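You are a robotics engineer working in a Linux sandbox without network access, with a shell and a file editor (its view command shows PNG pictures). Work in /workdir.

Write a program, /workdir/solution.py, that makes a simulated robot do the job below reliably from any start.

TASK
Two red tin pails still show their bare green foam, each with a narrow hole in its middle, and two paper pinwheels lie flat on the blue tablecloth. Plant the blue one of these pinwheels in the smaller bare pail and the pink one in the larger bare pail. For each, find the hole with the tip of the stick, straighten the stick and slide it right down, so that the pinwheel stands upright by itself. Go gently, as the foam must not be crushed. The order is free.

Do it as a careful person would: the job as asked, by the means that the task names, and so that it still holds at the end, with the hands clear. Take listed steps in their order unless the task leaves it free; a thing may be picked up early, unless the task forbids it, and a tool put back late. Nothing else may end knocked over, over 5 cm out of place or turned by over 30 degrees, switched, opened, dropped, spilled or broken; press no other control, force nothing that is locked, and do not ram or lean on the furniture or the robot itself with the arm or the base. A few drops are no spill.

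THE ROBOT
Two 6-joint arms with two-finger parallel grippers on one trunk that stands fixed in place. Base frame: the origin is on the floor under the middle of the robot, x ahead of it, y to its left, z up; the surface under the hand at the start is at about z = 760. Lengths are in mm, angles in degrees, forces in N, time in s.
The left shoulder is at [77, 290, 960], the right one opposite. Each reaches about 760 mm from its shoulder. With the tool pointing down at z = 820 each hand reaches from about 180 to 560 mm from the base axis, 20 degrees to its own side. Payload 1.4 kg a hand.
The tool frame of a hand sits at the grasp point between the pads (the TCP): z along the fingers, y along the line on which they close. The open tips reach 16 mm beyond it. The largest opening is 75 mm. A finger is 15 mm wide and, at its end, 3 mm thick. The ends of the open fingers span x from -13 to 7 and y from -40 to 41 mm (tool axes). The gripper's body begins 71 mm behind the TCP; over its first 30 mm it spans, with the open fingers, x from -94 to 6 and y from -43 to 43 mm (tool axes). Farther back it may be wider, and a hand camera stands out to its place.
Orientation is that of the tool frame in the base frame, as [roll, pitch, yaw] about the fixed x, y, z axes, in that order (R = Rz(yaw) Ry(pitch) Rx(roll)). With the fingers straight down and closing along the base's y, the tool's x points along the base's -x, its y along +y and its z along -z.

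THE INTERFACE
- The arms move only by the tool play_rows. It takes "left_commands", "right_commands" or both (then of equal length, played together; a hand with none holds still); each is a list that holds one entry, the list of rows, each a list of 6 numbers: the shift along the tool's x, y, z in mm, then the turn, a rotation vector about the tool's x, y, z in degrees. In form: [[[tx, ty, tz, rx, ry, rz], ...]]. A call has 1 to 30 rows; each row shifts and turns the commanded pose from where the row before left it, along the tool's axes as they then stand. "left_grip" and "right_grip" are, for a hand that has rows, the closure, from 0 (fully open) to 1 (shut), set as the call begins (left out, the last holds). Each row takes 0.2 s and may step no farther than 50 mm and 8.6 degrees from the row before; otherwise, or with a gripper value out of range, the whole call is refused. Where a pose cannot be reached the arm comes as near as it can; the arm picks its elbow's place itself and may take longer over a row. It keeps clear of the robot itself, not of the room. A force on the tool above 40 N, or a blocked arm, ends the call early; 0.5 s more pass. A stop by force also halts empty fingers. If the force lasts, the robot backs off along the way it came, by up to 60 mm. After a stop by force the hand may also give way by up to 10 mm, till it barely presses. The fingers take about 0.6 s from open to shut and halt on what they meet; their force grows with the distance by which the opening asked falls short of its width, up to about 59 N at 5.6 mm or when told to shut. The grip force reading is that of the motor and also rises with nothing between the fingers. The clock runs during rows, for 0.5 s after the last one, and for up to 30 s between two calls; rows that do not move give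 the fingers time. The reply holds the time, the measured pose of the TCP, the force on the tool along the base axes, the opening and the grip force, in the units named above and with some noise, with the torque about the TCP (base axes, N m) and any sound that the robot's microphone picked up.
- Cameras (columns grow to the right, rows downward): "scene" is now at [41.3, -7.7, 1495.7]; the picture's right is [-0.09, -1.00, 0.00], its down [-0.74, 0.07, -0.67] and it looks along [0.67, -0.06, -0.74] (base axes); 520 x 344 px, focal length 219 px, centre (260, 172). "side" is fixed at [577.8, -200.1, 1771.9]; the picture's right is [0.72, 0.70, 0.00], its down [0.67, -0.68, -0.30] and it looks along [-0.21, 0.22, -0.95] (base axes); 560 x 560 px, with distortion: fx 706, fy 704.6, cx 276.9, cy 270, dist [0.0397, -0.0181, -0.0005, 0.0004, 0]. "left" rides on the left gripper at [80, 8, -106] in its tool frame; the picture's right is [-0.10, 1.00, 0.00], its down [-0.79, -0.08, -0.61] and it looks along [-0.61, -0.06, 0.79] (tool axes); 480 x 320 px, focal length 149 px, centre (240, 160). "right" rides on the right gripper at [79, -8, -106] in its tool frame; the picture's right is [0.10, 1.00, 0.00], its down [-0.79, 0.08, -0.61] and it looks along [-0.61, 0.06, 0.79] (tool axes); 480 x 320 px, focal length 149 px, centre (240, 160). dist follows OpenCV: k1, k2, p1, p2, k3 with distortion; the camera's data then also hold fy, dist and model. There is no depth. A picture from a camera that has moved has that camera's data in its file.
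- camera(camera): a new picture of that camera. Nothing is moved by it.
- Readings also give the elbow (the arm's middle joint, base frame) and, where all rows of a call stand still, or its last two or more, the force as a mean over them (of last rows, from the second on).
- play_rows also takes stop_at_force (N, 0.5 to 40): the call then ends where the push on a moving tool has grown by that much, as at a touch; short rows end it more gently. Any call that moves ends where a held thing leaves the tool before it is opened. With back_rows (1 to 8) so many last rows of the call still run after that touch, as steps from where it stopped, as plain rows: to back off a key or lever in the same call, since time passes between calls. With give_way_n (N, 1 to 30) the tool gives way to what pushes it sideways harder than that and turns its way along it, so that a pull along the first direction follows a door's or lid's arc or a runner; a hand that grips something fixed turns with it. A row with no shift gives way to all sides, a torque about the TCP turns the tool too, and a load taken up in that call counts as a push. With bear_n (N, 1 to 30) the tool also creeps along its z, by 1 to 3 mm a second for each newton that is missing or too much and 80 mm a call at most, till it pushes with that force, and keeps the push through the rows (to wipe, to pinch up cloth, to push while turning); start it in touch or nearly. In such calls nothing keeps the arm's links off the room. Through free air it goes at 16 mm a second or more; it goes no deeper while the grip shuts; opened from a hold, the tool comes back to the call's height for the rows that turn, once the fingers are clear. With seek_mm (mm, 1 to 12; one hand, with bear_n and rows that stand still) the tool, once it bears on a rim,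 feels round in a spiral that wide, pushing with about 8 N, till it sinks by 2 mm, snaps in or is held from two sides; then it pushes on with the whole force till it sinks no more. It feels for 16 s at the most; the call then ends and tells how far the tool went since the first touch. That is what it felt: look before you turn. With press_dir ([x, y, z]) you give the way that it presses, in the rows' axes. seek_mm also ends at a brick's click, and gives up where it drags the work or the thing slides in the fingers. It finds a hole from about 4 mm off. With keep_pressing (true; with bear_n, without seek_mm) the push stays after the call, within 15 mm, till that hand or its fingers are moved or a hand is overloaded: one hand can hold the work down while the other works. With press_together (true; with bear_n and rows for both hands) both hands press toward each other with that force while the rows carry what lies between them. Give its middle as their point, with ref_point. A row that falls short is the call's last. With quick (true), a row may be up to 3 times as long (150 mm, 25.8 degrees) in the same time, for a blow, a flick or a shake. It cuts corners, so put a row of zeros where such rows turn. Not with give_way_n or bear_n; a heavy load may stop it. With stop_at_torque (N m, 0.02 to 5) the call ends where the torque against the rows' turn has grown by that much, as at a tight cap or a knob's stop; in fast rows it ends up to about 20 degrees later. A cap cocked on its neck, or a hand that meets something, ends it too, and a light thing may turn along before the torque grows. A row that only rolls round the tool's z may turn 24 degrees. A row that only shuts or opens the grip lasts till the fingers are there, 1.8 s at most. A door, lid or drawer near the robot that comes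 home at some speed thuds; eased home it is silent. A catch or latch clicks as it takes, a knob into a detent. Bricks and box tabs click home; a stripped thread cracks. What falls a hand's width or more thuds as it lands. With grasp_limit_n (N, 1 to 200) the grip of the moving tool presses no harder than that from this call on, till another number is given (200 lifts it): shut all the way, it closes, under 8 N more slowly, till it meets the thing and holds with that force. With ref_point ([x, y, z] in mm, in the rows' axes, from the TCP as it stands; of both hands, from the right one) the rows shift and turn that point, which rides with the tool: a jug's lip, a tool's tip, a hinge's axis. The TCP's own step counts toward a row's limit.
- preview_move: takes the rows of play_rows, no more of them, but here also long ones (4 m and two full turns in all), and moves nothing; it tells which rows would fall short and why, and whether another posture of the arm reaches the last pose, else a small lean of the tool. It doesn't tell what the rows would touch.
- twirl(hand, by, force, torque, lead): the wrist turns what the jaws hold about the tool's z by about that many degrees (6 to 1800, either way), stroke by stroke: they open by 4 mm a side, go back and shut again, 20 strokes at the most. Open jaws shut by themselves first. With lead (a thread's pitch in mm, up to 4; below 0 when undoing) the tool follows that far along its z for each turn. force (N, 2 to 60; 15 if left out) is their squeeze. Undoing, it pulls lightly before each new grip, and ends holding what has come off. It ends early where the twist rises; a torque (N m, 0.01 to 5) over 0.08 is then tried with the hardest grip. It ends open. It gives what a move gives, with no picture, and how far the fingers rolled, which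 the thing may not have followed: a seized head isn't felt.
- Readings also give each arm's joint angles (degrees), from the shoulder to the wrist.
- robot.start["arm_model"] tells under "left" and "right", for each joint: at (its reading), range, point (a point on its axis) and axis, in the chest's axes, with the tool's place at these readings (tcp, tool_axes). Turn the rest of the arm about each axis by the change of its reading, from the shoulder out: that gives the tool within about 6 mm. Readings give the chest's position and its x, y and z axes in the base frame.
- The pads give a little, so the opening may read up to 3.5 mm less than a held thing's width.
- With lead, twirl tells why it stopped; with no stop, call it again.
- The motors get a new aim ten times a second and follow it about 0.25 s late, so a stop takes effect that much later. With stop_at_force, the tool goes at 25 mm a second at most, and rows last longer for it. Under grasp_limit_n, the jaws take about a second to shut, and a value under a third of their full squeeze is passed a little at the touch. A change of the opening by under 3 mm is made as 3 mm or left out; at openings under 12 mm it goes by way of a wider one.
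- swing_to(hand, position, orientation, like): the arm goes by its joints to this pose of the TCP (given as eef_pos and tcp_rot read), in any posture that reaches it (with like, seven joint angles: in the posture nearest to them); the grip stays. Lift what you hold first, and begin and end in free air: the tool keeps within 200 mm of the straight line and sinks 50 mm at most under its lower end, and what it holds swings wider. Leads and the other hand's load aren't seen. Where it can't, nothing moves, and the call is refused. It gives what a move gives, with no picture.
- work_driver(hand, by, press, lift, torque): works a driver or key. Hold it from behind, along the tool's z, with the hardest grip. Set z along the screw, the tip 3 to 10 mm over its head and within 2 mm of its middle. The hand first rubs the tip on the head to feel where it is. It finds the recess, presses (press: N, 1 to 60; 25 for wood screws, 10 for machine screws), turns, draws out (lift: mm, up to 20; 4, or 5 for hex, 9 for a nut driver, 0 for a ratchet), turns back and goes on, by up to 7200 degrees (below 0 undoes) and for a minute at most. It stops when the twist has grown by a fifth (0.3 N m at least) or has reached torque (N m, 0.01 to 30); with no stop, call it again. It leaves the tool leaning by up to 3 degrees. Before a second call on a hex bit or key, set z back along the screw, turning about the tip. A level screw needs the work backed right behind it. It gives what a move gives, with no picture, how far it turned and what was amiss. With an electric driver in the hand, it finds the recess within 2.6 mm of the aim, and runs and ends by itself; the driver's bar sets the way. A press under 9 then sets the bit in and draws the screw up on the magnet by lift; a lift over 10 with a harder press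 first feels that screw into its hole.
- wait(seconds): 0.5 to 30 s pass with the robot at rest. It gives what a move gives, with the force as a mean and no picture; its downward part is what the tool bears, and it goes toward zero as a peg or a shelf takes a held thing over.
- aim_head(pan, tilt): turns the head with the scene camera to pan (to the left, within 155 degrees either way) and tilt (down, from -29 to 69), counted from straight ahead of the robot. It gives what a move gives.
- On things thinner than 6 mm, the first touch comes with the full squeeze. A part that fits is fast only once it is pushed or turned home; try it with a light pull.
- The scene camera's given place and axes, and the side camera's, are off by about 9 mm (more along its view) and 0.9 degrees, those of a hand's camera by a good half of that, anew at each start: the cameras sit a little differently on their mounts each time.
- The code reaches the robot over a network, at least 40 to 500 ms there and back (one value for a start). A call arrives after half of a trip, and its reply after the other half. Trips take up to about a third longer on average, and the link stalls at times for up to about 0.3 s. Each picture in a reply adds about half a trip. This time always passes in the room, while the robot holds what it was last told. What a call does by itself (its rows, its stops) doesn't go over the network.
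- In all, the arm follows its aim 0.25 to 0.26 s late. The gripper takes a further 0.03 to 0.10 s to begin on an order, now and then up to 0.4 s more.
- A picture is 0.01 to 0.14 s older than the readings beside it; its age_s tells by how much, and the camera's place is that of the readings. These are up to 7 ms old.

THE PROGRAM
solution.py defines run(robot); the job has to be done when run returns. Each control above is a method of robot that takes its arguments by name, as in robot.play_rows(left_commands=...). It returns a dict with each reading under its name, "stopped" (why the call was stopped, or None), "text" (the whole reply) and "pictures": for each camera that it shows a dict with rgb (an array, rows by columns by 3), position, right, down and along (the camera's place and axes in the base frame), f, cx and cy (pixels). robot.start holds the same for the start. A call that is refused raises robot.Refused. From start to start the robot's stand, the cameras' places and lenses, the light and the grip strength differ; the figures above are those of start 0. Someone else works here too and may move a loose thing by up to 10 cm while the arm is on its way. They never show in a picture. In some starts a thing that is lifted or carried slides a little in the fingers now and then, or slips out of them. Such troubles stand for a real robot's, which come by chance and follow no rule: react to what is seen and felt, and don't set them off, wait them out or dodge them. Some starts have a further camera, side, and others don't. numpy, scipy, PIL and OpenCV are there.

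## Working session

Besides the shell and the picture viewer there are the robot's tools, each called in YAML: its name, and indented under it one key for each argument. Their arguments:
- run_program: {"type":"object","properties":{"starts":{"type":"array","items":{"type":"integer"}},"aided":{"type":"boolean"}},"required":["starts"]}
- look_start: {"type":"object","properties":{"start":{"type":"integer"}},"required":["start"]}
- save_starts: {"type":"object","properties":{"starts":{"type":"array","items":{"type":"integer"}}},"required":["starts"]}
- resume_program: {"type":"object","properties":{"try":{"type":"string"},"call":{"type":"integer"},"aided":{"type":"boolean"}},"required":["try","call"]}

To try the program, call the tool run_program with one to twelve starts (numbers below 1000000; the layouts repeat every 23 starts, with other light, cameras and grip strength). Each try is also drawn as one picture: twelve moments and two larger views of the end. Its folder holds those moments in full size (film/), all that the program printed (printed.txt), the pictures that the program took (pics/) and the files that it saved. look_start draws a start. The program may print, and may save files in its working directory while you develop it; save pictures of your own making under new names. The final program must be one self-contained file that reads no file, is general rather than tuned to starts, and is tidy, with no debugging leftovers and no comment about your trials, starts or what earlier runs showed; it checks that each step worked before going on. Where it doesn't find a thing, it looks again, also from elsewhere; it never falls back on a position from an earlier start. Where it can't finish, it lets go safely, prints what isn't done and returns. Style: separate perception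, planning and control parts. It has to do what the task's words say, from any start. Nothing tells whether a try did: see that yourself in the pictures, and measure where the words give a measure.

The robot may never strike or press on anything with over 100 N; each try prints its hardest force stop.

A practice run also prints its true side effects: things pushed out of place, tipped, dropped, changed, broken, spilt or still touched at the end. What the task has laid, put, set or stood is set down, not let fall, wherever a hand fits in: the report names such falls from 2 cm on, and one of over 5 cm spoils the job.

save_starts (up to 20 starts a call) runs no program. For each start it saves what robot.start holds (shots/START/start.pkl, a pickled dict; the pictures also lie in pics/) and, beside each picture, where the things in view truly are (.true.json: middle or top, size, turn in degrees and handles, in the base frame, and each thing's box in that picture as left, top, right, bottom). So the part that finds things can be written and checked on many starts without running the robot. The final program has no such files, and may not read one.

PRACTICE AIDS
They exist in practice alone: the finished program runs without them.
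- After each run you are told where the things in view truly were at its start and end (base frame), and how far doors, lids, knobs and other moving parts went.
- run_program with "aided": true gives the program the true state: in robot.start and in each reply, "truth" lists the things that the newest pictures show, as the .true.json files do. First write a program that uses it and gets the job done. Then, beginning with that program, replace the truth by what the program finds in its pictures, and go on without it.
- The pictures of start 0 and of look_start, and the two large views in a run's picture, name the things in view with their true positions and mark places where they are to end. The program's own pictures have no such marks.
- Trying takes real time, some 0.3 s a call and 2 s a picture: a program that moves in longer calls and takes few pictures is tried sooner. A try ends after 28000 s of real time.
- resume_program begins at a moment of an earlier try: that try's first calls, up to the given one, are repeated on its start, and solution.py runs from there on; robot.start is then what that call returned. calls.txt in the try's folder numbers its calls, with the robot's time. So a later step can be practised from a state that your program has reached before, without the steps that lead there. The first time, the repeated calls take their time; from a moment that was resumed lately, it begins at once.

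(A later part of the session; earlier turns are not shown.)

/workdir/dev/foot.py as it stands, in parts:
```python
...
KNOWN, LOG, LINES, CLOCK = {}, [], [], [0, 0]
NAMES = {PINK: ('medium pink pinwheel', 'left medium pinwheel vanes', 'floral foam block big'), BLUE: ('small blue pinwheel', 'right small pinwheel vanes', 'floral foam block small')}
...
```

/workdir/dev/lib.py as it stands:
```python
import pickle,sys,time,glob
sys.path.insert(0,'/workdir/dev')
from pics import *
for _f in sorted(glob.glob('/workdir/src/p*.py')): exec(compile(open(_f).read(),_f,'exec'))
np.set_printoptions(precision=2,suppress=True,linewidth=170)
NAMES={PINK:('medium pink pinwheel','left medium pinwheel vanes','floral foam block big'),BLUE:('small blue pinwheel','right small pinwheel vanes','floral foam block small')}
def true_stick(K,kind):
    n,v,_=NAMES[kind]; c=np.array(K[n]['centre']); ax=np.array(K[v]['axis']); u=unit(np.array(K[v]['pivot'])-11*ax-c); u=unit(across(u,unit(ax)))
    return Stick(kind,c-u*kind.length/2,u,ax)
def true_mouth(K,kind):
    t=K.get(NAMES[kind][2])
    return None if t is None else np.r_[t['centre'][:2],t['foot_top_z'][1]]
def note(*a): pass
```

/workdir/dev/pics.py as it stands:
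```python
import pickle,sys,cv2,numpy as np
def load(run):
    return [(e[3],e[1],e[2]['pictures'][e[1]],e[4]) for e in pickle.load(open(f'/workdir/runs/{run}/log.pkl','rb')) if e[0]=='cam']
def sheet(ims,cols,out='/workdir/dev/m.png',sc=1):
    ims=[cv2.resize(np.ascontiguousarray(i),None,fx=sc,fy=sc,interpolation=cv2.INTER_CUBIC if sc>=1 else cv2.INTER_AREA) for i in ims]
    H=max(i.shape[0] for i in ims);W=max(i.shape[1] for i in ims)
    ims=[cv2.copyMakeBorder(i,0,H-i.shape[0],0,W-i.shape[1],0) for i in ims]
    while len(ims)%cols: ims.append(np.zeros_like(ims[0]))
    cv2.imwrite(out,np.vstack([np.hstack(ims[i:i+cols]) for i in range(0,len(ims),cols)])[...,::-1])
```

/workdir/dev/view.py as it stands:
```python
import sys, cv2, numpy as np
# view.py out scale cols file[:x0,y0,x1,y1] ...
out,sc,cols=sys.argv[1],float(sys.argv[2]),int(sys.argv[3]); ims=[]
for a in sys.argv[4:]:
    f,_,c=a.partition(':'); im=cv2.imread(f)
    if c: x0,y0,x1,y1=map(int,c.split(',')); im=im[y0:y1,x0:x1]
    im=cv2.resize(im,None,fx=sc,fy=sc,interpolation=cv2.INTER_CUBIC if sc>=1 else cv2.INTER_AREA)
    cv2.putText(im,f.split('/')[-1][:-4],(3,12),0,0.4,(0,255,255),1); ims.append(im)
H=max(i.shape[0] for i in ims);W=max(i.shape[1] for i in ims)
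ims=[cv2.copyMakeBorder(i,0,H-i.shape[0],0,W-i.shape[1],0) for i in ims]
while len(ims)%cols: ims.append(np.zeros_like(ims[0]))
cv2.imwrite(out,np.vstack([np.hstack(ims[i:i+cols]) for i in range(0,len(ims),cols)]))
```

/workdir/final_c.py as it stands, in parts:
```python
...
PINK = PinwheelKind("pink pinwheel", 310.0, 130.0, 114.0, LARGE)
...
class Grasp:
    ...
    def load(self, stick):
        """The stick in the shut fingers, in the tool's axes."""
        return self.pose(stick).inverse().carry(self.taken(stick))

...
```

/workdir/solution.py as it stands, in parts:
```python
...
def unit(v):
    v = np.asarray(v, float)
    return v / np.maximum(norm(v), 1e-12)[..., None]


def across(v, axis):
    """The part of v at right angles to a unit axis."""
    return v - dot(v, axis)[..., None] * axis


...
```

```bash
cd /workdir; P=runs/041_start6217/pics; python3 dev/view.py m.png 1 3 $P/005_scene.png $P/043_left.png $P/077_scene.png; sed -n '/ 35 TROUBLE/,/ 72 survey/p' runs/041_start6217/notes.txt | cut -c1-150; cd dev; cat > t56.py <<'EOF'
from lib import *
log = pickle.load(open('../runs/041_start6217/log.pkl', 'rb'))
for n in list(range(34, 64)):
    name, kw, r, K = log[n]
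    if name == 'play_rows' and n not in (36, 37, 38, 39, 57, 58, 59, 60, 61, 62): continue
    T = true_stick(K, PINK); print(n, name, [k for k in kw], 'tcp', r['left_eef_pos'], r['left_opening'], 'tip', T.tip, T.axis, T.facing, [l for l in r['text'].split('\n') if 'sound' in l])
EOF
python3 t56.py | cut -c1-210
```

```text
 35 TROUBLE the pink pinwheel has slid in the fingers
 38 steer left [486.07 91.73 801.19] [-2.76 0.65 -2.19] [ 0.01 0.29 -0.03] [-1.63 -0.16 -6.12] [-0.5 0.4 1.2]
 39 steer left [497.5 205.7 818.2] [-1.09 0.45 0.33] [0.01 0.12 0.08] [-2.07 0.01 -6.12] [0.1 1. 2. ]
 40 steer left [496.4 206.1 816. ] [-0.17 0.09 -0.85] [-0.1 0.05 -0. ] [-2.13 0.05 -6.04] [0. 1. 2.3]
 41 steer left [496.1 206.7 810.4] [-0.06 -0.46 1.38] [-0.01 -0.04 0.01] [-2.16 -0.13 -6.25] [-3.7 -0.7 2.4]
 42 steer left [496.2 206.7 808.8] [-0.34 -0.42 -0.4 ] [-0.1 0.09 -0.01] [-2.29 -0.3 -5.91] [-2.2 0.3 1.5]
 43 steer left [495.5 205.8 805.1] [ 0.17 0.53 -0.07] [-0.1 0.11 0.09] [-2.22 -0.09 -5.91] [ 0.5 -0.2 1.3]
 44 steer left [495.5 205.4 800.8] [-0.01 0.97 0.86] [-0.11 0.04 0.1 ] [-2.23 0.3 -5.93] [-0.7 0.9 0.8]
 45 steer left [495.2 206. 798.6] [ 0.1 0.42 -0.32] [-0.1 0.15 0.08] [-2.19 0.47 -5.71] [ 0.3 -0.2 1.1]
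 46 steer left [494.4 205.8 793.5] [0.72 0.67 1.41] [-0.12 -0.02 0.11] [-1.9 0.74 -5.79] [-0.8 0. 1.7]
 47 steer left [494.6 206.6 791.1] [ 0.33 -0.09 0.44] [-0.12 -0. 0.11] [-1.77 0.7 -5.44] [-1.3 0.1 1.6]
 48 steer left [495.3 206.3 789.8] [-0.55 0.26 -1.64] [0.01 0.2 0.18] [-1.99 0.8 -5.33] [-0.9 -0.4 1.9]
 49 steer left [496.3 205.6 788.5] [-1.74 1. -3.71] [0.36 0.68 0.3 ] [-2.68 1.2 -5.33] [0.6 0.6 3.3]
 50 steer left [496.2 205.2 788.9] [-1.24 1.31 3.1 ] [0.36 0.64 0.21] [-3.55 2.12 -3.16] [ 3.2 -0.4 -1.3]
 51 steer left [493.8 205.2 788.9] [1.16 1.31 3.1 ] [ 0.36 -0.26 0.14] [-2.74 3.03 -0.99] [-2.3 0.2 -0.1]
 52 steer left [493.2 205.4 789.2] [1.76 1.11 2.8 ] [ 0.23 -0.44 0.07] [-1.51 3.81 0.97] [-0.8 0.9 -0.1]
 53 steer left [493. 205.7 789.4] [1.96 0.81 2.6 ] [ 0.11 -0.63 0.1 ] [-0.14 4.37 2.79] [-2.5 -0.6 -1.1]
 54 steer left [493.1 206.8 789.9] [ 1.86 -0.29 2.1 ] [-0.19 -0.59 -0. ] [1.17 4.16 4.26] [-1.3 0.1 -1.9]
 55 steer left [493.5 207.4 790.4] [ 1.46 -0.89 1.6 ] [-0.27 -0.48 -0.02] [2.19 3.54 5.38] [ 2.1 -0.1 -2.2]
 56 steer left [493.6 207.6 790.6] [ 1.36 -1.09 1.4 ] [-0.26 -0.39 -0.03] [3.14 2.77 6.36] [-0.3 -0.2 -2.1]
 57 steer left [495. 207.6 791.5] [-0.04 -1.09 0.5 ] [-0.32 0.02 -0.09] [3.11 2.01 6.71] [ 1.8 1. -0.7]
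 72 survey {'smaller pail': ([ 647.23, -181.76, 855.43]), 'larger pail': ([628.54, 82.65, 871.96])} {'blue pinwheel': (([ 469.31, -103.16, 764. ]), ([Traceback (most recent call last):
  File "/workdir/dev/t56.py", line 6, in <module>
    T = true_stick(K, PINK); print(n, name, [k for k in kw], 'tcp', r['left_eef_pos'], r['left_opening'], 'tip', T.tip, T.axis, T.facing, [l for l in r['text'].split('\n') if 'sound' in l])
                                                                    ~^^^^^^^^^^^^^^^^
KeyError: 'left_eef_pos'
```

View /workdir/m.png

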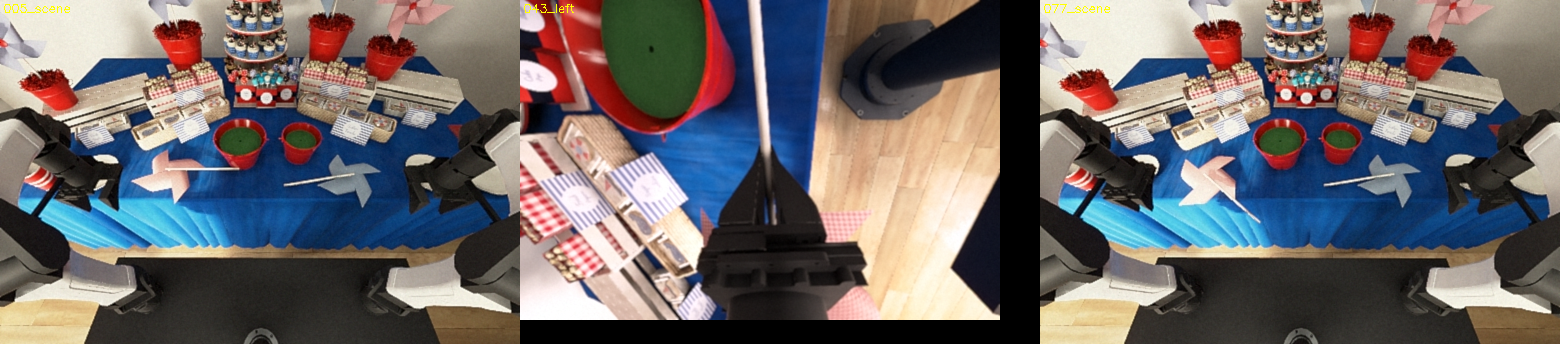

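```bash
cd /workdir; sed -n 55,63p runs/041_start6217/calls.txt | tr '\n' ';'; cat > dev/x40.py <<'EOF'


def run(robot):
    import pickle
    log = pickle.load(open('/workdir/runs/041_start6217/log.pkl', 'rb'))
    def look(tag):
        r = robot.camera(camera='scene')
        for t in r['truth']:
            n = t['name']
            if n == 'floral foam block': n += ' big' if t['size'][0] > 150 else ' small'
            KNOWN[n] = t
        n, v, f = NAMES[PINK]
        try:
            c = np.array(KNOWN[n]['centre']); ax = np.array(KNOWN[v]['axis']); u = unit(np.array(KNOWN[v]['pivot']) - 11 * ax - c); u = unit(across(u, unit(ax)))
            print(tag, 'tip', (c - 155 * u).round(), 'hub', KNOWN[v]['pivot'], 'axis', u.round(2), 'facing', ax.round(2))
        except KeyError: print(tag, 'unseen')
        robot.camera(camera='left')
    look('held')
    for n in range(58, 61):
        name, kw = log[n][:2]
        if name != 'play_rows': break
        rows = kw['left_commands'][0]
        for i in range(0, len(rows), 8):
            r = robot.play_rows(**{**kw, 'left_commands': [rows[i:i + 8]]}); look(f"{n}.{i} {r['left_eef_pos']} {r['left_opening']}")
EOF
cat src/p*.py dev/foot.py dev/x40.py > solution.py
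```

```text
55 85.3 s play_rows;56 86.2 s play_rows;57 87.1 s play_rows;58 89.0 s play_rows;59 94.3 s play_rows;60 101.0 s play_rows;61 102.2 s aim_head;62 102.3 s camera;63 105.2 s aim_head;
```

resume_program:
  try: "041_start6217"
  call: 57
  aided: true

```text
start 6217: the program ran to its end; ended at 109 s after 26 calls; force stops 0; side effects: none; picture: runs/042_start6217/film.png
truly, at the start (base frame, mm): small blue pinwheel middle [482.0, -240.0, 793.0], turned 5.0 degrees; medium pink pinwheel middle [535.0, 251.0, 797.0], turned -172.0 degrees; right small pinwheel vanes middle [493.0, -372.0, 790.0], turned to 7.3 degrees (shut 0.0, open 360.0); floral foam block middle [630.0, 90.0, 818.0], turned -88.0 degrees; medium tin pail middle [630.0, 90.0, 831.0], turned -90.0 degrees
truly, at the end (base frame, mm): small blue pinwheel middle [482.0, -240.0, 793.0], turned 5.0 degrees; medium pink pinwheel middle [397.0, 279.0, 796.0], turned 142.0 degrees; left medium pinwheel vanes middle [485.0, 391.0, 794.0], turned to -68.9 degrees (shut 0.0, open 360.0); right small pinwheel vanes middle [493.0, -372.0, 790.0], turned to 7.3 degrees (shut 0.0, open 360.0)
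truly, parts that move: right small pinwheel vanes turns from 0 (shut) to 360 (open) degrees: 7.3 at the start, 7.3 to 7.3 on the way, 7.3 at the end; left medium pinwheel vanes turns from 0 (shut) to 360 (open) degrees: 9.2 at the start, -84.9 to 9.2 on the way, -68.9 at the end; left medium pail handle turns from 0 (shut) to 276 (open) degrees: -0 at the start, -0 to -0 on the way, -0 at the end; right small pail handle turns from 0 (shut) to 266 (open) degrees: -0 at the start, -0 to -0 on the way, -0 at the end
held tip [495.  95. 764.] hub [493.0, 383.0, 824.0] axis [-0.01  0.97  0.24] facing [ 0.01  0.24 -0.97]
58.0 [494.9, 207.6, 791.5] 35.8 tip [476.  96. 776.] hub [485.0, 389.0, 811.0] axis [0.03 0.99 0.15] facing [ 0.11  0.15 -0.98]
59.0 [489.4, 211.6, 827.9] 35.8 tip [310. 155. 767.] hub [484.0, 388.0, 811.0] axis [0.59 0.79 0.19] facing [ 0.11  0.15 -0.98]
59.8 [466.3, 226.0, 895.8] 35.8 tip [303. 159. 767.] hub [483.0, 388.0, 811.0] axis [0.61 0.77 0.18] facing [ 0.12  0.14 -0.98]
59.16 [459.6, 230.8, 923.3] 35.8 tip [303. 159. 767.] hub [483.0, 388.0, 811.0] axis [0.61 0.77 0.18] facing [ 0.12  0.14 -0.98]
60.0 [433.0, 265.6, 933.8] 35.8 tip [303. 159. 767.] hub [483.0, 388.0, 811.0] axis [0.61 0.77 0.18] facing [ 0.12  0.14 -0.98]
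60.8 [348.8, 351.4, 964.7] 35.8 tip [303. 159. 767.] hub [483.0, 388.0, 811.0] axis [0.61 0.77 0.18] facing [ 0.12  0.14 -0.98]
60.16 [272.4, 415.2, 997.1] 35.8 tip [303. 159. 767.] hub [483.0, 388.0, 811.0] axis [0.61 0.77 0.18] facing [ 0.12  0.14 -0.98]
60.24 [252.4, 430.2, 1006.3] 35.8 tip [303. 159. 767.] hub [483.0, 388.0, 811.0] axis [0.61 0.77 0.18] facing [ 0.12  0.14 -0.98]
```

```bash
cd /workdir && ls && wc -l src/*.py && cat build.sh
```

```text
build.sh
dev
final_a.py
final_b.py
final_c.py
m.png
pics
runs
shots
solution.py
src
src_027
src_036
start0
  160 src/p0_common.py
  512 src/p1_perception.py
   76 src/p2a_chain.py
  375 src/p2b_planning.py
  159 src/p3a_arm.py
  334 src/p3b_job.py
 1616 total
#!/bin/bash
# ./build.sh dev [extra.py] | final
cd /workdir
if [ "$1" = final ]; then cat src/p*.py | grep -v '#DEV$' > solution.py; else cat src/p*.py $2 dev/foot.py > solution.py; fi
python3 -c "import ast;ast.parse(open('solution.py').read())" && wc -l solution.py
```

```bash
cd /workdir && cat src/p3b_job.py
```

```text
class Job:
    """The steps of the job, each with its check, and what is done when one doesn't work out."""

    def __init__(self, robot):
        self.robot = robot
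        self.arms = {side: Arm(robot, side) for side in ("left", "right")}
        self.table = Table()
        self.to_do = [PINK, BLUE]
        self.former = None      # how the held pinwheel lay
        self.failed = {PINK: [], BLUE: []}      # grasps that were begun, but came to nothing

    def other(self, arm):
        return self.arms["left" if arm.side == "right" else "right"]

    def holder(self):
        return next((arm for arm in self.arms.values() if arm.load), None)

    # ------------------------------------------------------------------------ getting about

    def travel(self, arm, q):
        route = plan_route(arm.chain, self.table, arm.q, q, arm.gap, arm.load,
                           [self.other(arm).balls()])
        if route is None:
            raise Trouble(f"the {arm.side} arm has no clear way")
        arm.follow(route)

    def park(self):
        """Take the empty hands out of the way."""
        for arm in self.arms.values():
            pose = rest_pose(arm.chain)
            if not arm.load and norm(arm.told.p - pose.p) > 20:
                self.travel(arm, arm.joints(pose))

    def loose(self):
        """The pinwheels that are neither planted nor held."""
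        holder = self.holder()
        return [kind for kind in self.to_do if not (holder and holder.load.kind is kind)]

    def survey(self):
        """Find the pails and the loose pinwheels with the head, turning it till all are seen."""
        mouths, lying = {}, {}
        for pan, tilt in ((0, 55), (20, 62), (-20, 62), (0, 42), (45, 55), (-45, 55)):
            self.robot.aim_head(pan=pan, tilt=tilt)
            view = View.of(self.robot.camera(camera="scene")["pictures"]["scene"])
            seen = survey_pails(view)
            for kind in self.loose():
                mouth = seen.get(kind.pail)
                if mouth is not None and stands_in_hole(view.placed(view.p - mouth, view.R), kind):
                    foot = mouth - kind.pail.hole_depth * UP
                    self.table.planted.setdefault(kind, Stick(kind, foot, UP, heading(0.0)))
                    self.to_do.remove(kind)
            mouths = {**seen, **mouths}
            if not all(kind in lying for kind in self.loose()):
                lying = {**survey_pinwheels(view), **lying}
            if set(self.loose()) <= set(lying) and all(kind.pail in mouths for kind in self.to_do):
                break
        self.table.update(mouths, {kind: lying[kind] for kind in self.loose() if kind in lying})
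        note('survey', {k.name: m for k, m in mouths.items()}, {k.name: (s.tip, s.axis) for k, s in lying.items()})  #DEV

    # ------------------------------------------------------------------------ picking up

    def find_stick(self, arm, expected, doubt, longer=0.0):
        seen = lying_stick(arm.look(), expected, doubt, longer)
        if seen is None:
            raise Trouble(f"the {expected.kind.name} isn't where it was")
        off = seen.grip - expected.grip
        note('stick', seen.tip - expected.tip)  #DEV
        if norm(across(off, expected.axis)) > doubt or abs(off @ expected.axis) > doubt + longer:
            raise Trouble(f"the {expected.kind.name} has moved")
        return seen

    def choose_grasp(self, arms, lying):
        chains = {arm.side: arm.chain for arm in arms}
        grasp = plan_grasp(chains, self.table, lying, self.failed[lying.kind])
        if grasp is None:
            raise Trouble(f"there is no room to take the {lying.kind.name}")
        note('grasp', grasp)  #DEV
        return grasp

    def pick(self, kind):
        lying = self.table.lying[kind]
        grasp = self.choose_grasp(self.arms.values(), lying)
        arm, level = self.arms[grasp.side], unit(across(lying.axis, UP))
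        arm.grip(APPROACH_GAP)
        self.travel(arm, arm.joints(grasp.pose(lying, 180).shifted(-55 * level)))
        stick = self.find_stick(arm, lying, doubt=65, longer=40)
        unseen = (lying.tip - stick.tip) @ level
        if unseen > 25:
            lying = lying.moved(-unseen * level)
            grasp = self.choose_grasp([arm], lying)
        self.failed[kind].append(grasp)
        arm.settle(grasp.pose(stick, 75), within=2.5)
        for back, doubt in ((35, 25), (16, 15)):
            stick = self.find_stick(arm, stick, doubt)
            arm.settle(grasp.pose(stick, back), within=2.5)
        arm.touch_down(grasp.pose(stick, -7))
        arm.grip(0)
        note('shut', arm.gap, arm.pose.inverse().carry(stick).grip)  #DEV
        load = stick_in_hand(arm.look_in_hand(), grasp.load(stick))
        if not (load and EMPTY_GAP < arm.gap < 10 and fit_to_plant(arm.chain, load)):
            arm.grip(APPROACH_GAP)
            raise Trouble(f"the fingers missed the {kind.name}")
        arm.load, self.former = load, lying
        self.failed[kind].clear()
        note('LOAD', held(arm))  #DEV
        del self.table.lying[kind]
        for pose in plan_lift(arm.chain, self.table, grasp.pose(lying), load):
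            arm.move(Pose(pose.p + stick.grip - lying.grip, arm.told.R), speed=8)
        self.check_load(arm)
        return arm

    def check_load(self, arm):
        """See how the stick now lies in the fingers."""
        arm.load = stick_in_hand(arm.look_in_hand(), arm.load) or arm.load
        note('LOAD', held(arm))  #DEV
        self.check_hold(arm)

    def check_hold(self, arm):
        if arm.gap < EMPTY_GAP:
            raise Trouble(f"the {arm.load.kind.name} has left the fingers")
        if not fit_to_plant(arm.chain, arm.load):
            raise Misheld(f"the {arm.load.kind.name} has slid in the fingers")

    def set_down(self, holder):
        """Lay the held pinwheel on the cloth again."""
        holder.load = holder.load.moved(-holder.load.nearest(np.zeros(3)))
        pose = plan_set_down(holder.chain, self.table, holder.load, self.former)
        if pose is None:
            raise Trouble(f"there is no room to lay the {holder.load.kind.name} down")
        self.travel(holder, holder.joints(pose.shifted(150 * UP)))
        holder.settle(pose.shifted(35 * UP), within=4)
        self.table.lying[holder.load.kind] = pose.carry(holder.load)
        holder.load = None
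        holder.touch_down(pose.shifted(-10 * UP))
        holder.grip(APPROACH_GAP)
        self.back_off(holder)

    # ------------------------------------------------------------------------ planting

    def find_foam(self, arm, pail):
        foam = locate_foam(arm.look(), pail, self.table.mouths[pail])
        if foam is None:
            raise Trouble(f"the {arm.side} hand doesn't see the {pail.name}")
        return foam

    def sight(self, holder, watched=True):
        """The held stick relative to the mouth of its hole, seen from one hand or from both."""
        self.check_hold(holder)
        pail = holder.load.kind.pail
        own = self.find_foam(holder, pail).local_view()
        tool = holder.tool_of(own)
        stick = tool.carry(holder.load)
        if watched:
            views = [own, self.find_foam(self.other(holder), pail).local_view()]
            guess = stick  #DEV
            stick = held_stick(views, tool, holder.load)
            if stick is None:
                self.check_load(holder)
                raise Trouble("the stick is out of sight")
            holder.load = tool.inverse().carry(stick)
            note('two', stick.tip - guess.tip, held(holder))  #DEV
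            self.check_hold(holder)
            if norm(stick.tip[:2]) > 45:
                raise Trouble(f"the {pail.name} has moved")
        note('sight', stick.tip, stick.axis[:2] / DEG, truth(stick.kind))  #DEV
        return Sighting(stick, holder.pose, holder.point(holder.pose) - stick.tip)

    def watch_from(self, watcher, q, pail):
        """Take a hand to its place, and turn it about its lens till it sees a mouth as planned."""
        watcher.grip(0)
        self.travel(watcher, q)
        told, view = watcher.told, self.find_foam(watcher, pail).local_view()
        lens = told.p + told.R @ watcher.chain.lens
        seen = told.R @ watcher.tool_of(view).R.T @ unit(-view.p)
        pose = told.turned(np.cross(unit(self.table.mouths[pail] - lens), seen), lens)
        note('watch', angle_between(self.table.mouths[pail] - lens, seen) / DEG, watcher.chain.solve([pose])[1] / DEG)  #DEV
        if watcher.chain.solve([pose])[1][0] > 0:
            watcher.move(pose, speed=8)

    def bring(self, holder):
        """Carry the stick upright to just over its hole, and set the other hand to watch."""
        pail, watcher, table = holder.load.kind.pail, self.other(holder), self.table
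        for _ in range(3):
            self.check_hold(holder)
            plan = plan_planting(holder.chain, watcher.chain, table, holder.load)
            if plan is None:
                raise Misheld(f"there is no room at the {pail.name}")
            pose = stage_pose(holder.load, table.mouths[pail], plan.yaw, STAGES[0])
            self.travel(holder, holder.joints(pose))
            self.check_load(holder)
            shift = across(self.find_foam(holder, pail).mouth - table.mouths[pail], UP)
            table.mouths[pail] = table.mouths[pail] + shift
            note('foam', shift, plan.yaw / DEG, holder.q / DEG)  #DEV
            if norm(shift) < 12:
                break
        self.watch_from(watcher, plan.watch, pail)
        for short, above in STAGES[1:]:
            seen = self.sight(holder, watched=False)
            holder.settle(seen.aim(above * UP - short * heading(plan.yaw)), within=4)

    def feel_for_hole(self, holder, mouth, ways):
        """Press the tip lightly on the foam; gives whether it sank in, and the way it went."""
        lag, track = holder.lag(), []
        for _ in range(12):
            holder.play([holder.told.shifted(-2.2 * UP)])
            tip = np.vstack([ways, UP]) @ (holder.point(holder.pose) - mouth)
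            track.append(tip)
            note('press', tip, 'lag', holder.lag(), holder.force)  #DEV
            if tip[2] < -6 or tip[0] > 3.5 or holder.lag() > lag + GENTLE_LAG:
                break
        note('ENTER', tip[2] < -4.5, tip)  #DEV
        return tip[2] < -4.5, np.array(track)

    def seen_in_hole(self, holder, axis):
        kind = holder.load.kind
        view = self.find_foam(self.other(holder), kind.pail).local_view()
        note('INHOLE', stands_in_hole(view, kind, axis))  #DEV
        return stands_in_hole(view, kind, axis)

    def find_hole(self, holder):
        """Put the tip of the leaning stick into the hole; gives the last sighting."""
        seen, allowance = self.sight(holder), np.zeros(2)
        for landing in LANDINGS:
            ways, leaning = slide_way(holder.chain, holder.pose), entry_axis(holder.chain, seen)
            target = (landing + allowance) @ ways
            note("lean", leaning / DEG, allowance)  #DEV
            holder.settle(seen.aim(target + RUN_IN * UP, leaning), within=3, speed=5)
            for above, turn_gain in ((22, 0.3), (8, 0.15)):
                holder.creep(seen.aim(target + above * UP, leaning), step=-3, turn_gain=turn_gain)
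                seen = self.sight(holder)
            holder.creep(seen.aim(target + 1.5 * UP, leaning), step=-3)
            sank, track = self.feel_for_hole(holder, seen.mouth, ways)
            if sank and self.seen_in_hole(holder, leaning):
                return seen
            allowance += 0.45 * np.clip(landing - landing_of(track), -2, 2)
            holder.move(holder.told.shifted(RUN_IN * UP), speed=5)
            seen = self.sight(holder)
        raise Trouble("the tip doesn't find the hole")

    def slide_down(self, holder, seen):
        """Straighten the stick while it goes down the hole."""
        kind = holder.load.kind
        hole = across(holder.point(holder.pose) - seen.mouth, UP)
        reach = depth_in_reach(holder.load)
        holder.creep(seen.aim(hole - reach * UP), step=-3.5, turn_gain=0.3)
        depth = seen.mouth[2] - holder.point(holder.pose)[2]
        self.other(holder).look(); note('SLIDE', reach, depth, holder.lag(), holder.force, truth(kind))  #DEV
        if depth < kind.pail.hole_depth - LAST_DROP - 2:
            holder.creep(seen.aim(hole + 15 * UP), step=5, turn_gain=0.3)
            raise Misheld(f"the {kind.name} doesn't go right down")

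    def release(self, holder):
        kind, facing = holder.load.kind, unit(across(holder.pose.carry(holder.load).facing, UP))
        holder.grip(26)
        holder.load = None
        holder.move(clear_of_stick(holder.told), speed=8)
        foot = self.table.mouths[kind.pail] - kind.pail.hole_depth * UP
        self.table.planted[kind] = Stick(kind, foot, UP, facing)
        stands = stands_in_hole(self.find_foam(self.other(holder), kind.pail).local_view(), kind)
        note('DONE', kind.name, stands, truth(kind))  #DEV
        if not stands:
            raise Trouble(f"the {kind.name} isn't seen to stand")
        self.to_do.remove(kind)

    # ------------------------------------------------------------------------ the whole job

    def back_off(self, arm):
        """Raise a hand, and what it holds, over the pails' rims."""
        if arm.gap < EMPTY_GAP:
            arm.load = None
        if arm.load and arm.told.carry(arm.load).axis[2] > 0.7:
            rise = TABLE + 195 - arm.point(arm.told)[2]
        else:
            rise = TABLE + 250 - arm.told.p[2]
        if rise > 20:
            way = UP if arm.load or arm.told.R[2, 2] > -0.7 else -arm.told.R[:, 2]
            arm.move(arm.told.shifted(min(rise, 140) * way), speed=8)

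    def plant_next(self):
        holder = self.holder()
        self.park()
        self.survey()
        if not self.to_do:
            return
        if not holder:
            ready = [kind for kind in self.table.lying if kind.pail in self.table.mouths]
            if not ready:
                raise Trouble("no loose pinwheel with a bare pail is in sight")
            self.to_do.sort(key=lambda kind: kind is ready[0])     # the other one has the next turn
            holder = self.pick(ready[0])
        self.bring(holder)
        self.slide_down(holder, self.find_hole(holder))
        self.release(holder)

    def attempt(self, step, *arguments):
        """Do a step; gives what went wrong, if anything did."""
        try:
            step(*arguments)
        except (Trouble, self.robot.Refused, ValueError) as trouble:
            note('TROUBLE', trouble if isinstance(trouble, Trouble) else traceback.format_exc()[-600:])  #DEV
            return trouble
        return None

    def work(self):
        setbacks = 0            # with the present hold
        for _ in range(ROUNDS):
            trouble = self.attempt(self.plant_next)
            if not self.to_do:
                break
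            if trouble:
                for arm in self.arms.values():
                    self.attempt(self.back_off, arm)
            setbacks = setbacks + 1 if self.holder() else 0
            if self.holder() and (isinstance(trouble, Misheld) or setbacks > 2):
                self.attempt(self.park)
                self.attempt(self.set_down, self.holder())
        self.finish(trouble)

    def finish(self, trouble):
        """Lay down what is still held, take the hands away and tell what isn't done."""
        for _ in range(2):
            self.attempt(self.park)
            holder = self.holder()
            if holder and self.attempt(self.set_down, holder):
                self.attempt(self.back_off, holder)
        self.attempt(self.park)
        for kind in self.to_do:
            print(f"Not done: the {kind.name} isn't seen to stand in the {kind.pail.name}.")
        if self.to_do:
            print(f"The last trouble was that {trouble}.")


def run(robot):
    Job(robot).work()
```

```bash
cd /workdir && cat src/p0_common.py src/p3a_arm.py src/p2a_chain.py
```

```text
"""Plant two paper pinwheels in the foam of two tin pails.

For each pinwheel: find it with the head camera, pick it up by the stick, carry it upright to its
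pail, steer the tip into the hole while the cameras of both hands watch, slide it down and let go.
The arms' readings are only roughly true, so all fine work is measured against the foam itself.

Parts: shared geometry, perception, planning, control.  Lengths are in mm, angles in radians.
"""
from dataclasses import dataclass
from itertools import product

import cv2
import numpy as np
from scipy import ndimage
from scipy.optimize import least_squares
from scipy.spatial.distance import cdist
from scipy.spatial.transform import Rotation

# ======================================================================================
# Shared geometry and the sizes of the things
# ======================================================================================

UP = np.array([0.0, 0.0, 1.0])
DEG = np.pi / 180
TABLE = 760.0           # height of the tablecloth
WORK_RADIUS = 950.0     # about the base, beyond which nothing is looked for
STICK_RADIUS = 4.0
HOLE_RADIUS = 4.5
HUB_INSET = 15.0        # from the stick's top end to the hub
VANE_OFFSET = 26.0      # from the stick's axis to the middle of the vanes
LYING_SLOPE = 10.2 * DEG  # of the stick of a pinwheel that lies on its vanes


@dataclass(frozen=True)
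class PailKind:
    name: str
    foam_radius: float
    foam_height: float
    rim_radius: float
    rim_height: float
    foot_radius: float
    hole_depth: float


@dataclass(frozen=True)
class PinwheelKind:
    name: str
    length: float
    vane_radius: float
    grip_at: float      # how far from its tip the stick is taken
    pail: PailKind


SMALL = PailKind("smaller pail", 66.0, 95.0, 81.0, 126.0, 58.0, 70.0)
LARGE = PailKind("larger pail", 89.5, 112.0, 107.0, 143.0, 76.0, 87.0)
PINK = PinwheelKind("pink pinwheel", 310.0, 130.0, 114.0, LARGE)
BLUE = PinwheelKind("blue pinwheel", 290.0, 115.0, 110.0, SMALL)


@dataclass
class Stick:
    """A pinwheel's pose: its tip, the way from the tip to the hub, and the way the vanes face."""
    kind: PinwheelKind
    tip: np.ndarray
    axis: np.ndarray
    facing: np.ndarray

    def at(self, along):
        return self.tip + np.multiply.outer(along, self.axis)

    @property
    def grip(self):
        return self.at(self.kind.grip_at)

    def nearest(self, point):
        return self.at((point - self.tip) @ self.axis)

    def moved(self, shift, turn=np.eye(3)):
        return Stick(self.kind, turn @ self.tip + shift, turn @ self.axis, turn @ self.facing)

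    def turned(self, rotvec, about):
        turn = rotation(rotvec)
        return self.moved(about - turn @ about, turn)


@dataclass
class Pose:
    p: np.ndarray
    R: np.ndarray

    def shifted(self, by):
        return Pose(self.p + by, self.R)

    def turned(self, rotvec, about):
        turn = rotation(rotvec)
        return Pose(about + turn @ (self.p - about), turn @ self.R)

    def carry(self, stick):
        """A stick given in this pose's axes, in the outer ones."""
        return stick.moved(self.p, self.R)

    def inverse(self):
        return Pose(-self.p @ self.R, self.R.T)

    def error_to(self, other):
        return np.r_[other.p - self.p, rotvec_of(other.R @ self.R.T)]

    def plus(self, twist):
        return Pose(self.p + twist[:3], rotation(twist[3:]) @ self.R)


def norm(v):
    return np.linalg.norm(v, axis=-1)


def dot(a, b):
    return np.sum(a * b, axis=-1)


def unit(v):
    v = np.asarray(v, float)
    return v / np.maximum(norm(v), 1e-12)[..., None]


def across(v, axis):
    """The part of v at right angles to a unit axis."""
    return v - dot(v, axis)[..., None] * axis


def heading(azimuth):
    return np.stack([np.cos(azimuth), np.sin(azimuth), np.zeros_like(azimuth)], axis=-1)


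def rotation(rotvec):
    return Rotation.from_rotvec(rotvec).as_matrix()


def rotvec_of(R):
    return Rotation.from_matrix(R).as_rotvec()


def apply(R, v):
    return np.einsum("...ij,...j->...i", R, v)


def frame(z, x):
    """Axes with the given z, and x as near to the given one as can be."""
    z = unit(z)
    x = unit(across(np.asarray(x, float), z))
    return np.stack([x, np.cross(z, x), z], axis=-1)


def angle_about(axis, a, b):
    return np.arctan2(dot(axis, np.cross(a, b)), dot(a, b) - dot(a, axis) * dot(b, axis))


def angle_between(a, b):
    return np.arccos(np.clip(dot(unit(a), unit(b)), -1, 1))


# ======================================================================================
# Control
# ======================================================================================

LEAD_LIMIT = np.array([10, 10, 25, 3 * DEG, 3 * DEG, 3 * DEG])
GENTLE_LAG = 11.0       # so much more lag of a hand that is held up makes a push of about 4 N
TURNING_LAG = 10.0      # a free hand that has to turn back may stand still till it lags so much
FORCE_LIMIT = 8.5       # N as read, of which some 2 N are friction in the joints
JOINT_STEP = 5 * DEG    # the most that a joint is to turn in a row
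ROUNDS = 16             # of looking and going on with the job, before it is given up
EMPTY_GAP = 3.0         # shut fingers that are nearer than this hold nothing


class Trouble(Exception):
    """A step didn't work out."""


class Misheld(Trouble):
    """The pinwheel can't be planted as it lies in the fingers."""


class Arm:
    """One arm: its readings, the pose it was last told, and moves that allow for its friction."""

    def __init__(self, robot, side):
        self.robot, self.side, self.chain = robot, side, Chain(robot.start, side)
        self.read(robot.start)
        self.told = self.pose
        self.load = None        # the held pinwheel, in the tool's axes
        self.lead = np.zeros(6)  # by how much the arm must be told to go beyond its aim

    def read(self, reply):
        turn = Rotation.from_euler("xyz", reply[f"{self.side}_tcp_rot"], degrees=True)
        self.pose = Pose(np.array(reply[f"{self.side}_eef_pos"], float), turn.as_matrix())
        self.q = self.joints(self.pose)
        self.gap = reply[f"{self.side}_opening"]
        self.force = np.array(reply[f"{self.side}_force"])

    def joints(self, pose):
        return self.chain.solve([pose])[0][0]

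    def balls(self):
        return arm_balls(self.chain, self.q, self.gap, self.load)[0]

    def look(self):
        return View.of(self.robot.camera(camera=self.side)["pictures"][self.side])

    def look_in_hand(self):
        """A picture, placed in the tool's axes."""
        return self.look().placed(self.chain.lens, self.chain.lens_axes)

    def tool_of(self, view):
        """The tool's pose in the frame in which a view of its camera is placed."""
        R = view.R @ self.chain.lens_axes.T
        return Pose(view.p - R @ self.chain.lens, R)

    def play(self, poses, **options):
        """Pass through poses, one a row."""
        for first in range(0, len(poses), 30):
            rows, told = [], self.told
            for pose in poses[first:first + 30]:
                step = np.r_[(pose.p - told.p) @ told.R, rotvec_of(told.R.T @ pose.R) / DEG]
                rows.append(step.tolist())
                told = pose
            reply = self.robot.play_rows(**{f"{self.side}_commands": [rows]}, **options)
            self.read(reply)
            self.told = told
            if reply["stopped"] or "out of reach" in reply["text"]:
                self.told = self.pose
                why = reply["stopped"] or "out of reach"
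                raise Trouble(f"the {self.side} arm was stopped: {why}")

    def grip(self, gap):
        """Open or shut the fingers, and give them time."""
        self.play([self.told] * 5, **{f"{self.side}_grip": 1 - gap / 75.0})

    def along(self, path, speed, least_rows=0.0):
        """Follow a finely drawn path at about so many mm a row, easing in and out."""
        steps = np.array([a.error_to(b) for a, b in zip(path, path[1:])])
        rows = np.r_[0, np.maximum(norm(steps[:, :3]), 250 * norm(steps[:, 3:])).cumsum()] / speed
        count = int(np.ceil(1.3 * max(rows[-1], least_rows) + 1e-6))
        time = np.arange(1, count + 1) / count
        marks = np.interp(time - 0.11 * np.sin(2 * np.pi * time), rows / max(rows[-1], 1e-9),
                          np.arange(len(path)))
        index = np.minimum(marks.astype(int), len(steps) - 1)
        self.play([path[i].plus(steps[i] * (mark - i)) for i, mark in zip(index, marks)])

    def move(self, goal, speed=15.0):
        self.along([self.told, goal], speed)
        self.lead = self.error(self.told)

    def follow(self, route, speed=20.0):
        """Go by the joints through rows of joint angles."""
        knots = [self.joints(self.told), *route]
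        q = np.vstack([np.linspace(a, b, 20)[1:] for a, b in zip(knots, knots[1:])])
        path = [self.told, *self.chain.poses(q)]
        swing = np.abs(np.diff(knots, axis=0)).max(axis=1).sum()
        self.along(path, speed, least_rows=swing / JOINT_STEP)
        self.lead = self.error(self.told)

    def point(self, pose):
        """What is steered: the tip of the held stick, or else the grasp point."""
        return pose.carry(self.load).tip if self.load else pose.p

    def error(self, goal):
        return np.r_[self.point(goal) - self.point(self.pose), self.pose.error_to(goal)[3:]]

    def steer(self, goal, speed, gain):
        """Go toward a pose, and take a share of what is still missing into the lead."""
        told = goal.turned(self.lead[3:], self.point(goal)).shifted(self.lead[:3])
        self.along([self.told, told], speed)
        error = self.error(goal)
        self.lead = np.clip(self.lead + gain * error, -LEAD_LIMIT, LEAD_LIMIT)
        note('steer', self.side, self.point(self.pose), error[:3], error[3:] / DEG, self.lead[:3], self.force)  #DEV
        return error

    def settle(self, goal, within, speed=8.0):
        """Steer until the steered point is within some mm of its place."""
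        for _ in range(8):
            if norm(self.steer(goal, speed, gain=0.7)[:3]) < within:
                break

    def touch_down(self, goal, step=3.5):
        """Go toward a pose in short steps, and ease off where something holds the hand up."""
        start, way, slack = self.pose, self.error(goal), TURNING_LAG

        def pose_at(share):
            return start.turned(share * way[3:], self.point(start)).shifted(share * way[:3])

        count = int(np.ceil(max(norm(way[:3]), 150 * norm(way[3:])) / step))
        for share in np.arange(1, count + 1) / count:
            height = self.point(self.pose)[2]
            error = self.steer(pose_at(share), step / 1.5, np.array([0.4, 0.4, 0, 0.1, 0.1, 0.1]))
            if height - self.point(self.pose)[2] > 0.6 * step:
                self.lead[2] += 0.25 * error[2]
                slack = 3.0
            elif -error[2] > slack:
                self.settle(pose_at(share + (3.5 - error[2]) / way[2]), within=1.5, speed=3)
                return

    def lag(self):
        """How far the steered point is above where it was told to be; a measure of the push."""
        return self.point(self.pose)[2] - self.point(self.told)[2]

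    def creep(self, goal, step, turn_gain=0.0):
        """Go down (or up) to a goal's height, steering sideways; stops short if held up.

        The steps all go one way, which keeps the joints' friction, and so the error, steady.
        """
        for _ in range(int(abs(self.error(goal)[2] / step) + 15)):
            error = self.error(goal)
            if error[2] / step < 0.5 or -np.sign(step) * self.force[2] > FORCE_LIMIT:
                break
            turned = self.told.turned(turn_gain * error[3:], self.point(self.told))
            self.play([turned.shifted(np.r_[0.45 * error[:2], step])])
            note(' steer ', self.side, self.error(goal)[:3], self.error(goal)[3:] / DEG, 'lag', self.lag(), self.force)  #DEV
        self.lead = self.error(self.told)


# ======================================================================================
# Planning
# ======================================================================================

class Chain:
    """Kinematics of one arm: a yaw joint, three pitch joints and two crossing wrist joints."""

    def __init__(self, start, side):
        model = start["arm_model"][side]
        chest, origin = np.array(start["chest axes"]), np.array(start["chest position"])
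        self.moving = [i for i, (low, high) in enumerate(model["range"]) if high > low]
        self.home = np.array(model["at"])[self.moving] * DEG
        self.limits = np.array(model["range"])[self.moving] * DEG
        self.points = origin + np.array(model["point"])[self.moving] @ chest
        self.axes = unit(np.array(model["axis"])[self.moving] @ chest)
        tool = np.array(model["tool_axes"]) @ chest
        self.tool = Pose(origin + np.array(model["tcp"]) @ chest, frame(tool[2], tool[0]))
        camera = start["pictures"][side]
        self.lens = (np.array(camera["position"]) - self.tool.p) @ self.tool.R
        self.lens_axes = self.tool.R.T @ frame(camera["along"], camera["right"])
        # tangents to the side and the top of its picture
        self.lens_reach = (np.array([camera["cx"], camera["cy"]]) + 3) / camera["f"]

    def forward(self, q):
        """Tool position and axes, and the joints' points and axes, for rows of joint angles."""
        q = np.atleast_2d(q)
        R, t = np.tile(np.eye(3), (len(q), 1, 1)), np.zeros((len(q), 3))
        points, axes = [], []
        for point, axis, angle in zip(self.points, self.axes, (q - self.home).T):
            points.append(t + R @ point)
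            axes.append(R @ axis)
            R = R @ rotation(np.outer(angle, axis))
            t = points[-1] - R @ point
        return t + R @ self.tool.p, R @ self.tool.R, np.stack(points, 1), np.stack(axes, 1)

    def inverse(self, p, R):
        """Joint angles for rows of tool poses, and the room left to a limit or full stretch."""
        p, R = np.reshape(p, (-1, 3)), np.reshape(R, (-1, 3, 3))
        base, shoulder, elbow, wrist, p5, p6 = self.points
        yaw, pitch, _, _, a5, a6 = self.axes
        cross = p6 + a6 * dot(p5 - p6, a6)
        turn = R @ self.tool.R.T
        aim = p + turn @ (cross - self.tool.p)
        t1 = angle_about(yaw, cross - base, aim - base)
        back = rotation(np.outer(-t1, yaw))
        aim, turn = base + apply(back, aim - base), back @ turn
        bend = angle_about(a5, pitch, a6)
        t5 = np.sign(bend) * angle_between(pitch, turn @ a6) - bend
        e5 = rotation(np.outer(t5, a5))
        t234 = angle_about(pitch, e5 @ a6, turn @ a6)
        e234 = rotation(np.outer(t234, pitch))
        t6 = angle_about(a6, a5, apply((e234 @ e5).transpose(0, 2, 1), turn @ a5))
        upper, fore = elbow - shoulder, wrist - elbow
        span = aim - e234 @ (cross - wrist) - shoulder
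        cosine = (dot(span, span) - upper @ upper - fore @ fore) / (2 * norm(upper) * norm(fore))
        bend = angle_about(pitch, upper, fore)
        t3 = np.sign(bend) * np.arccos(np.clip(cosine, -1, 1)) - bend
        t2 = angle_about(pitch, upper + rotation(np.outer(t3, pitch)) @ fore, span)
        q = self.home + np.stack([t1, t2, t3, t234 - t2 - t3, t5, t6], axis=1)
        q = (q + np.pi) % (2 * np.pi) - np.pi
        room = np.minimum(q - self.limits[:, 0], self.limits[:, 1] - q).min(axis=1)
        slack = norm(upper) + norm(fore) - norm(span)
        return q, np.minimum(room, (slack - 8) * 0.4 * DEG)

    def solve(self, poses):
        return self.inverse([pose.p for pose in poses], [pose.R for pose in poses])

    def outward(self, pose):
        """The level direction, away from the shoulder, of the plane in which the arm bends."""
        way = unit(np.cross(self.forward(self.solve([pose])[0])[3][0, 1], UP))
        return way * np.sign(way @ (pose.p - self.points[0]))

    def poses(self, q):
        return [Pose(p, R) for p, R in zip(*self.forward(q)[:2])]
```

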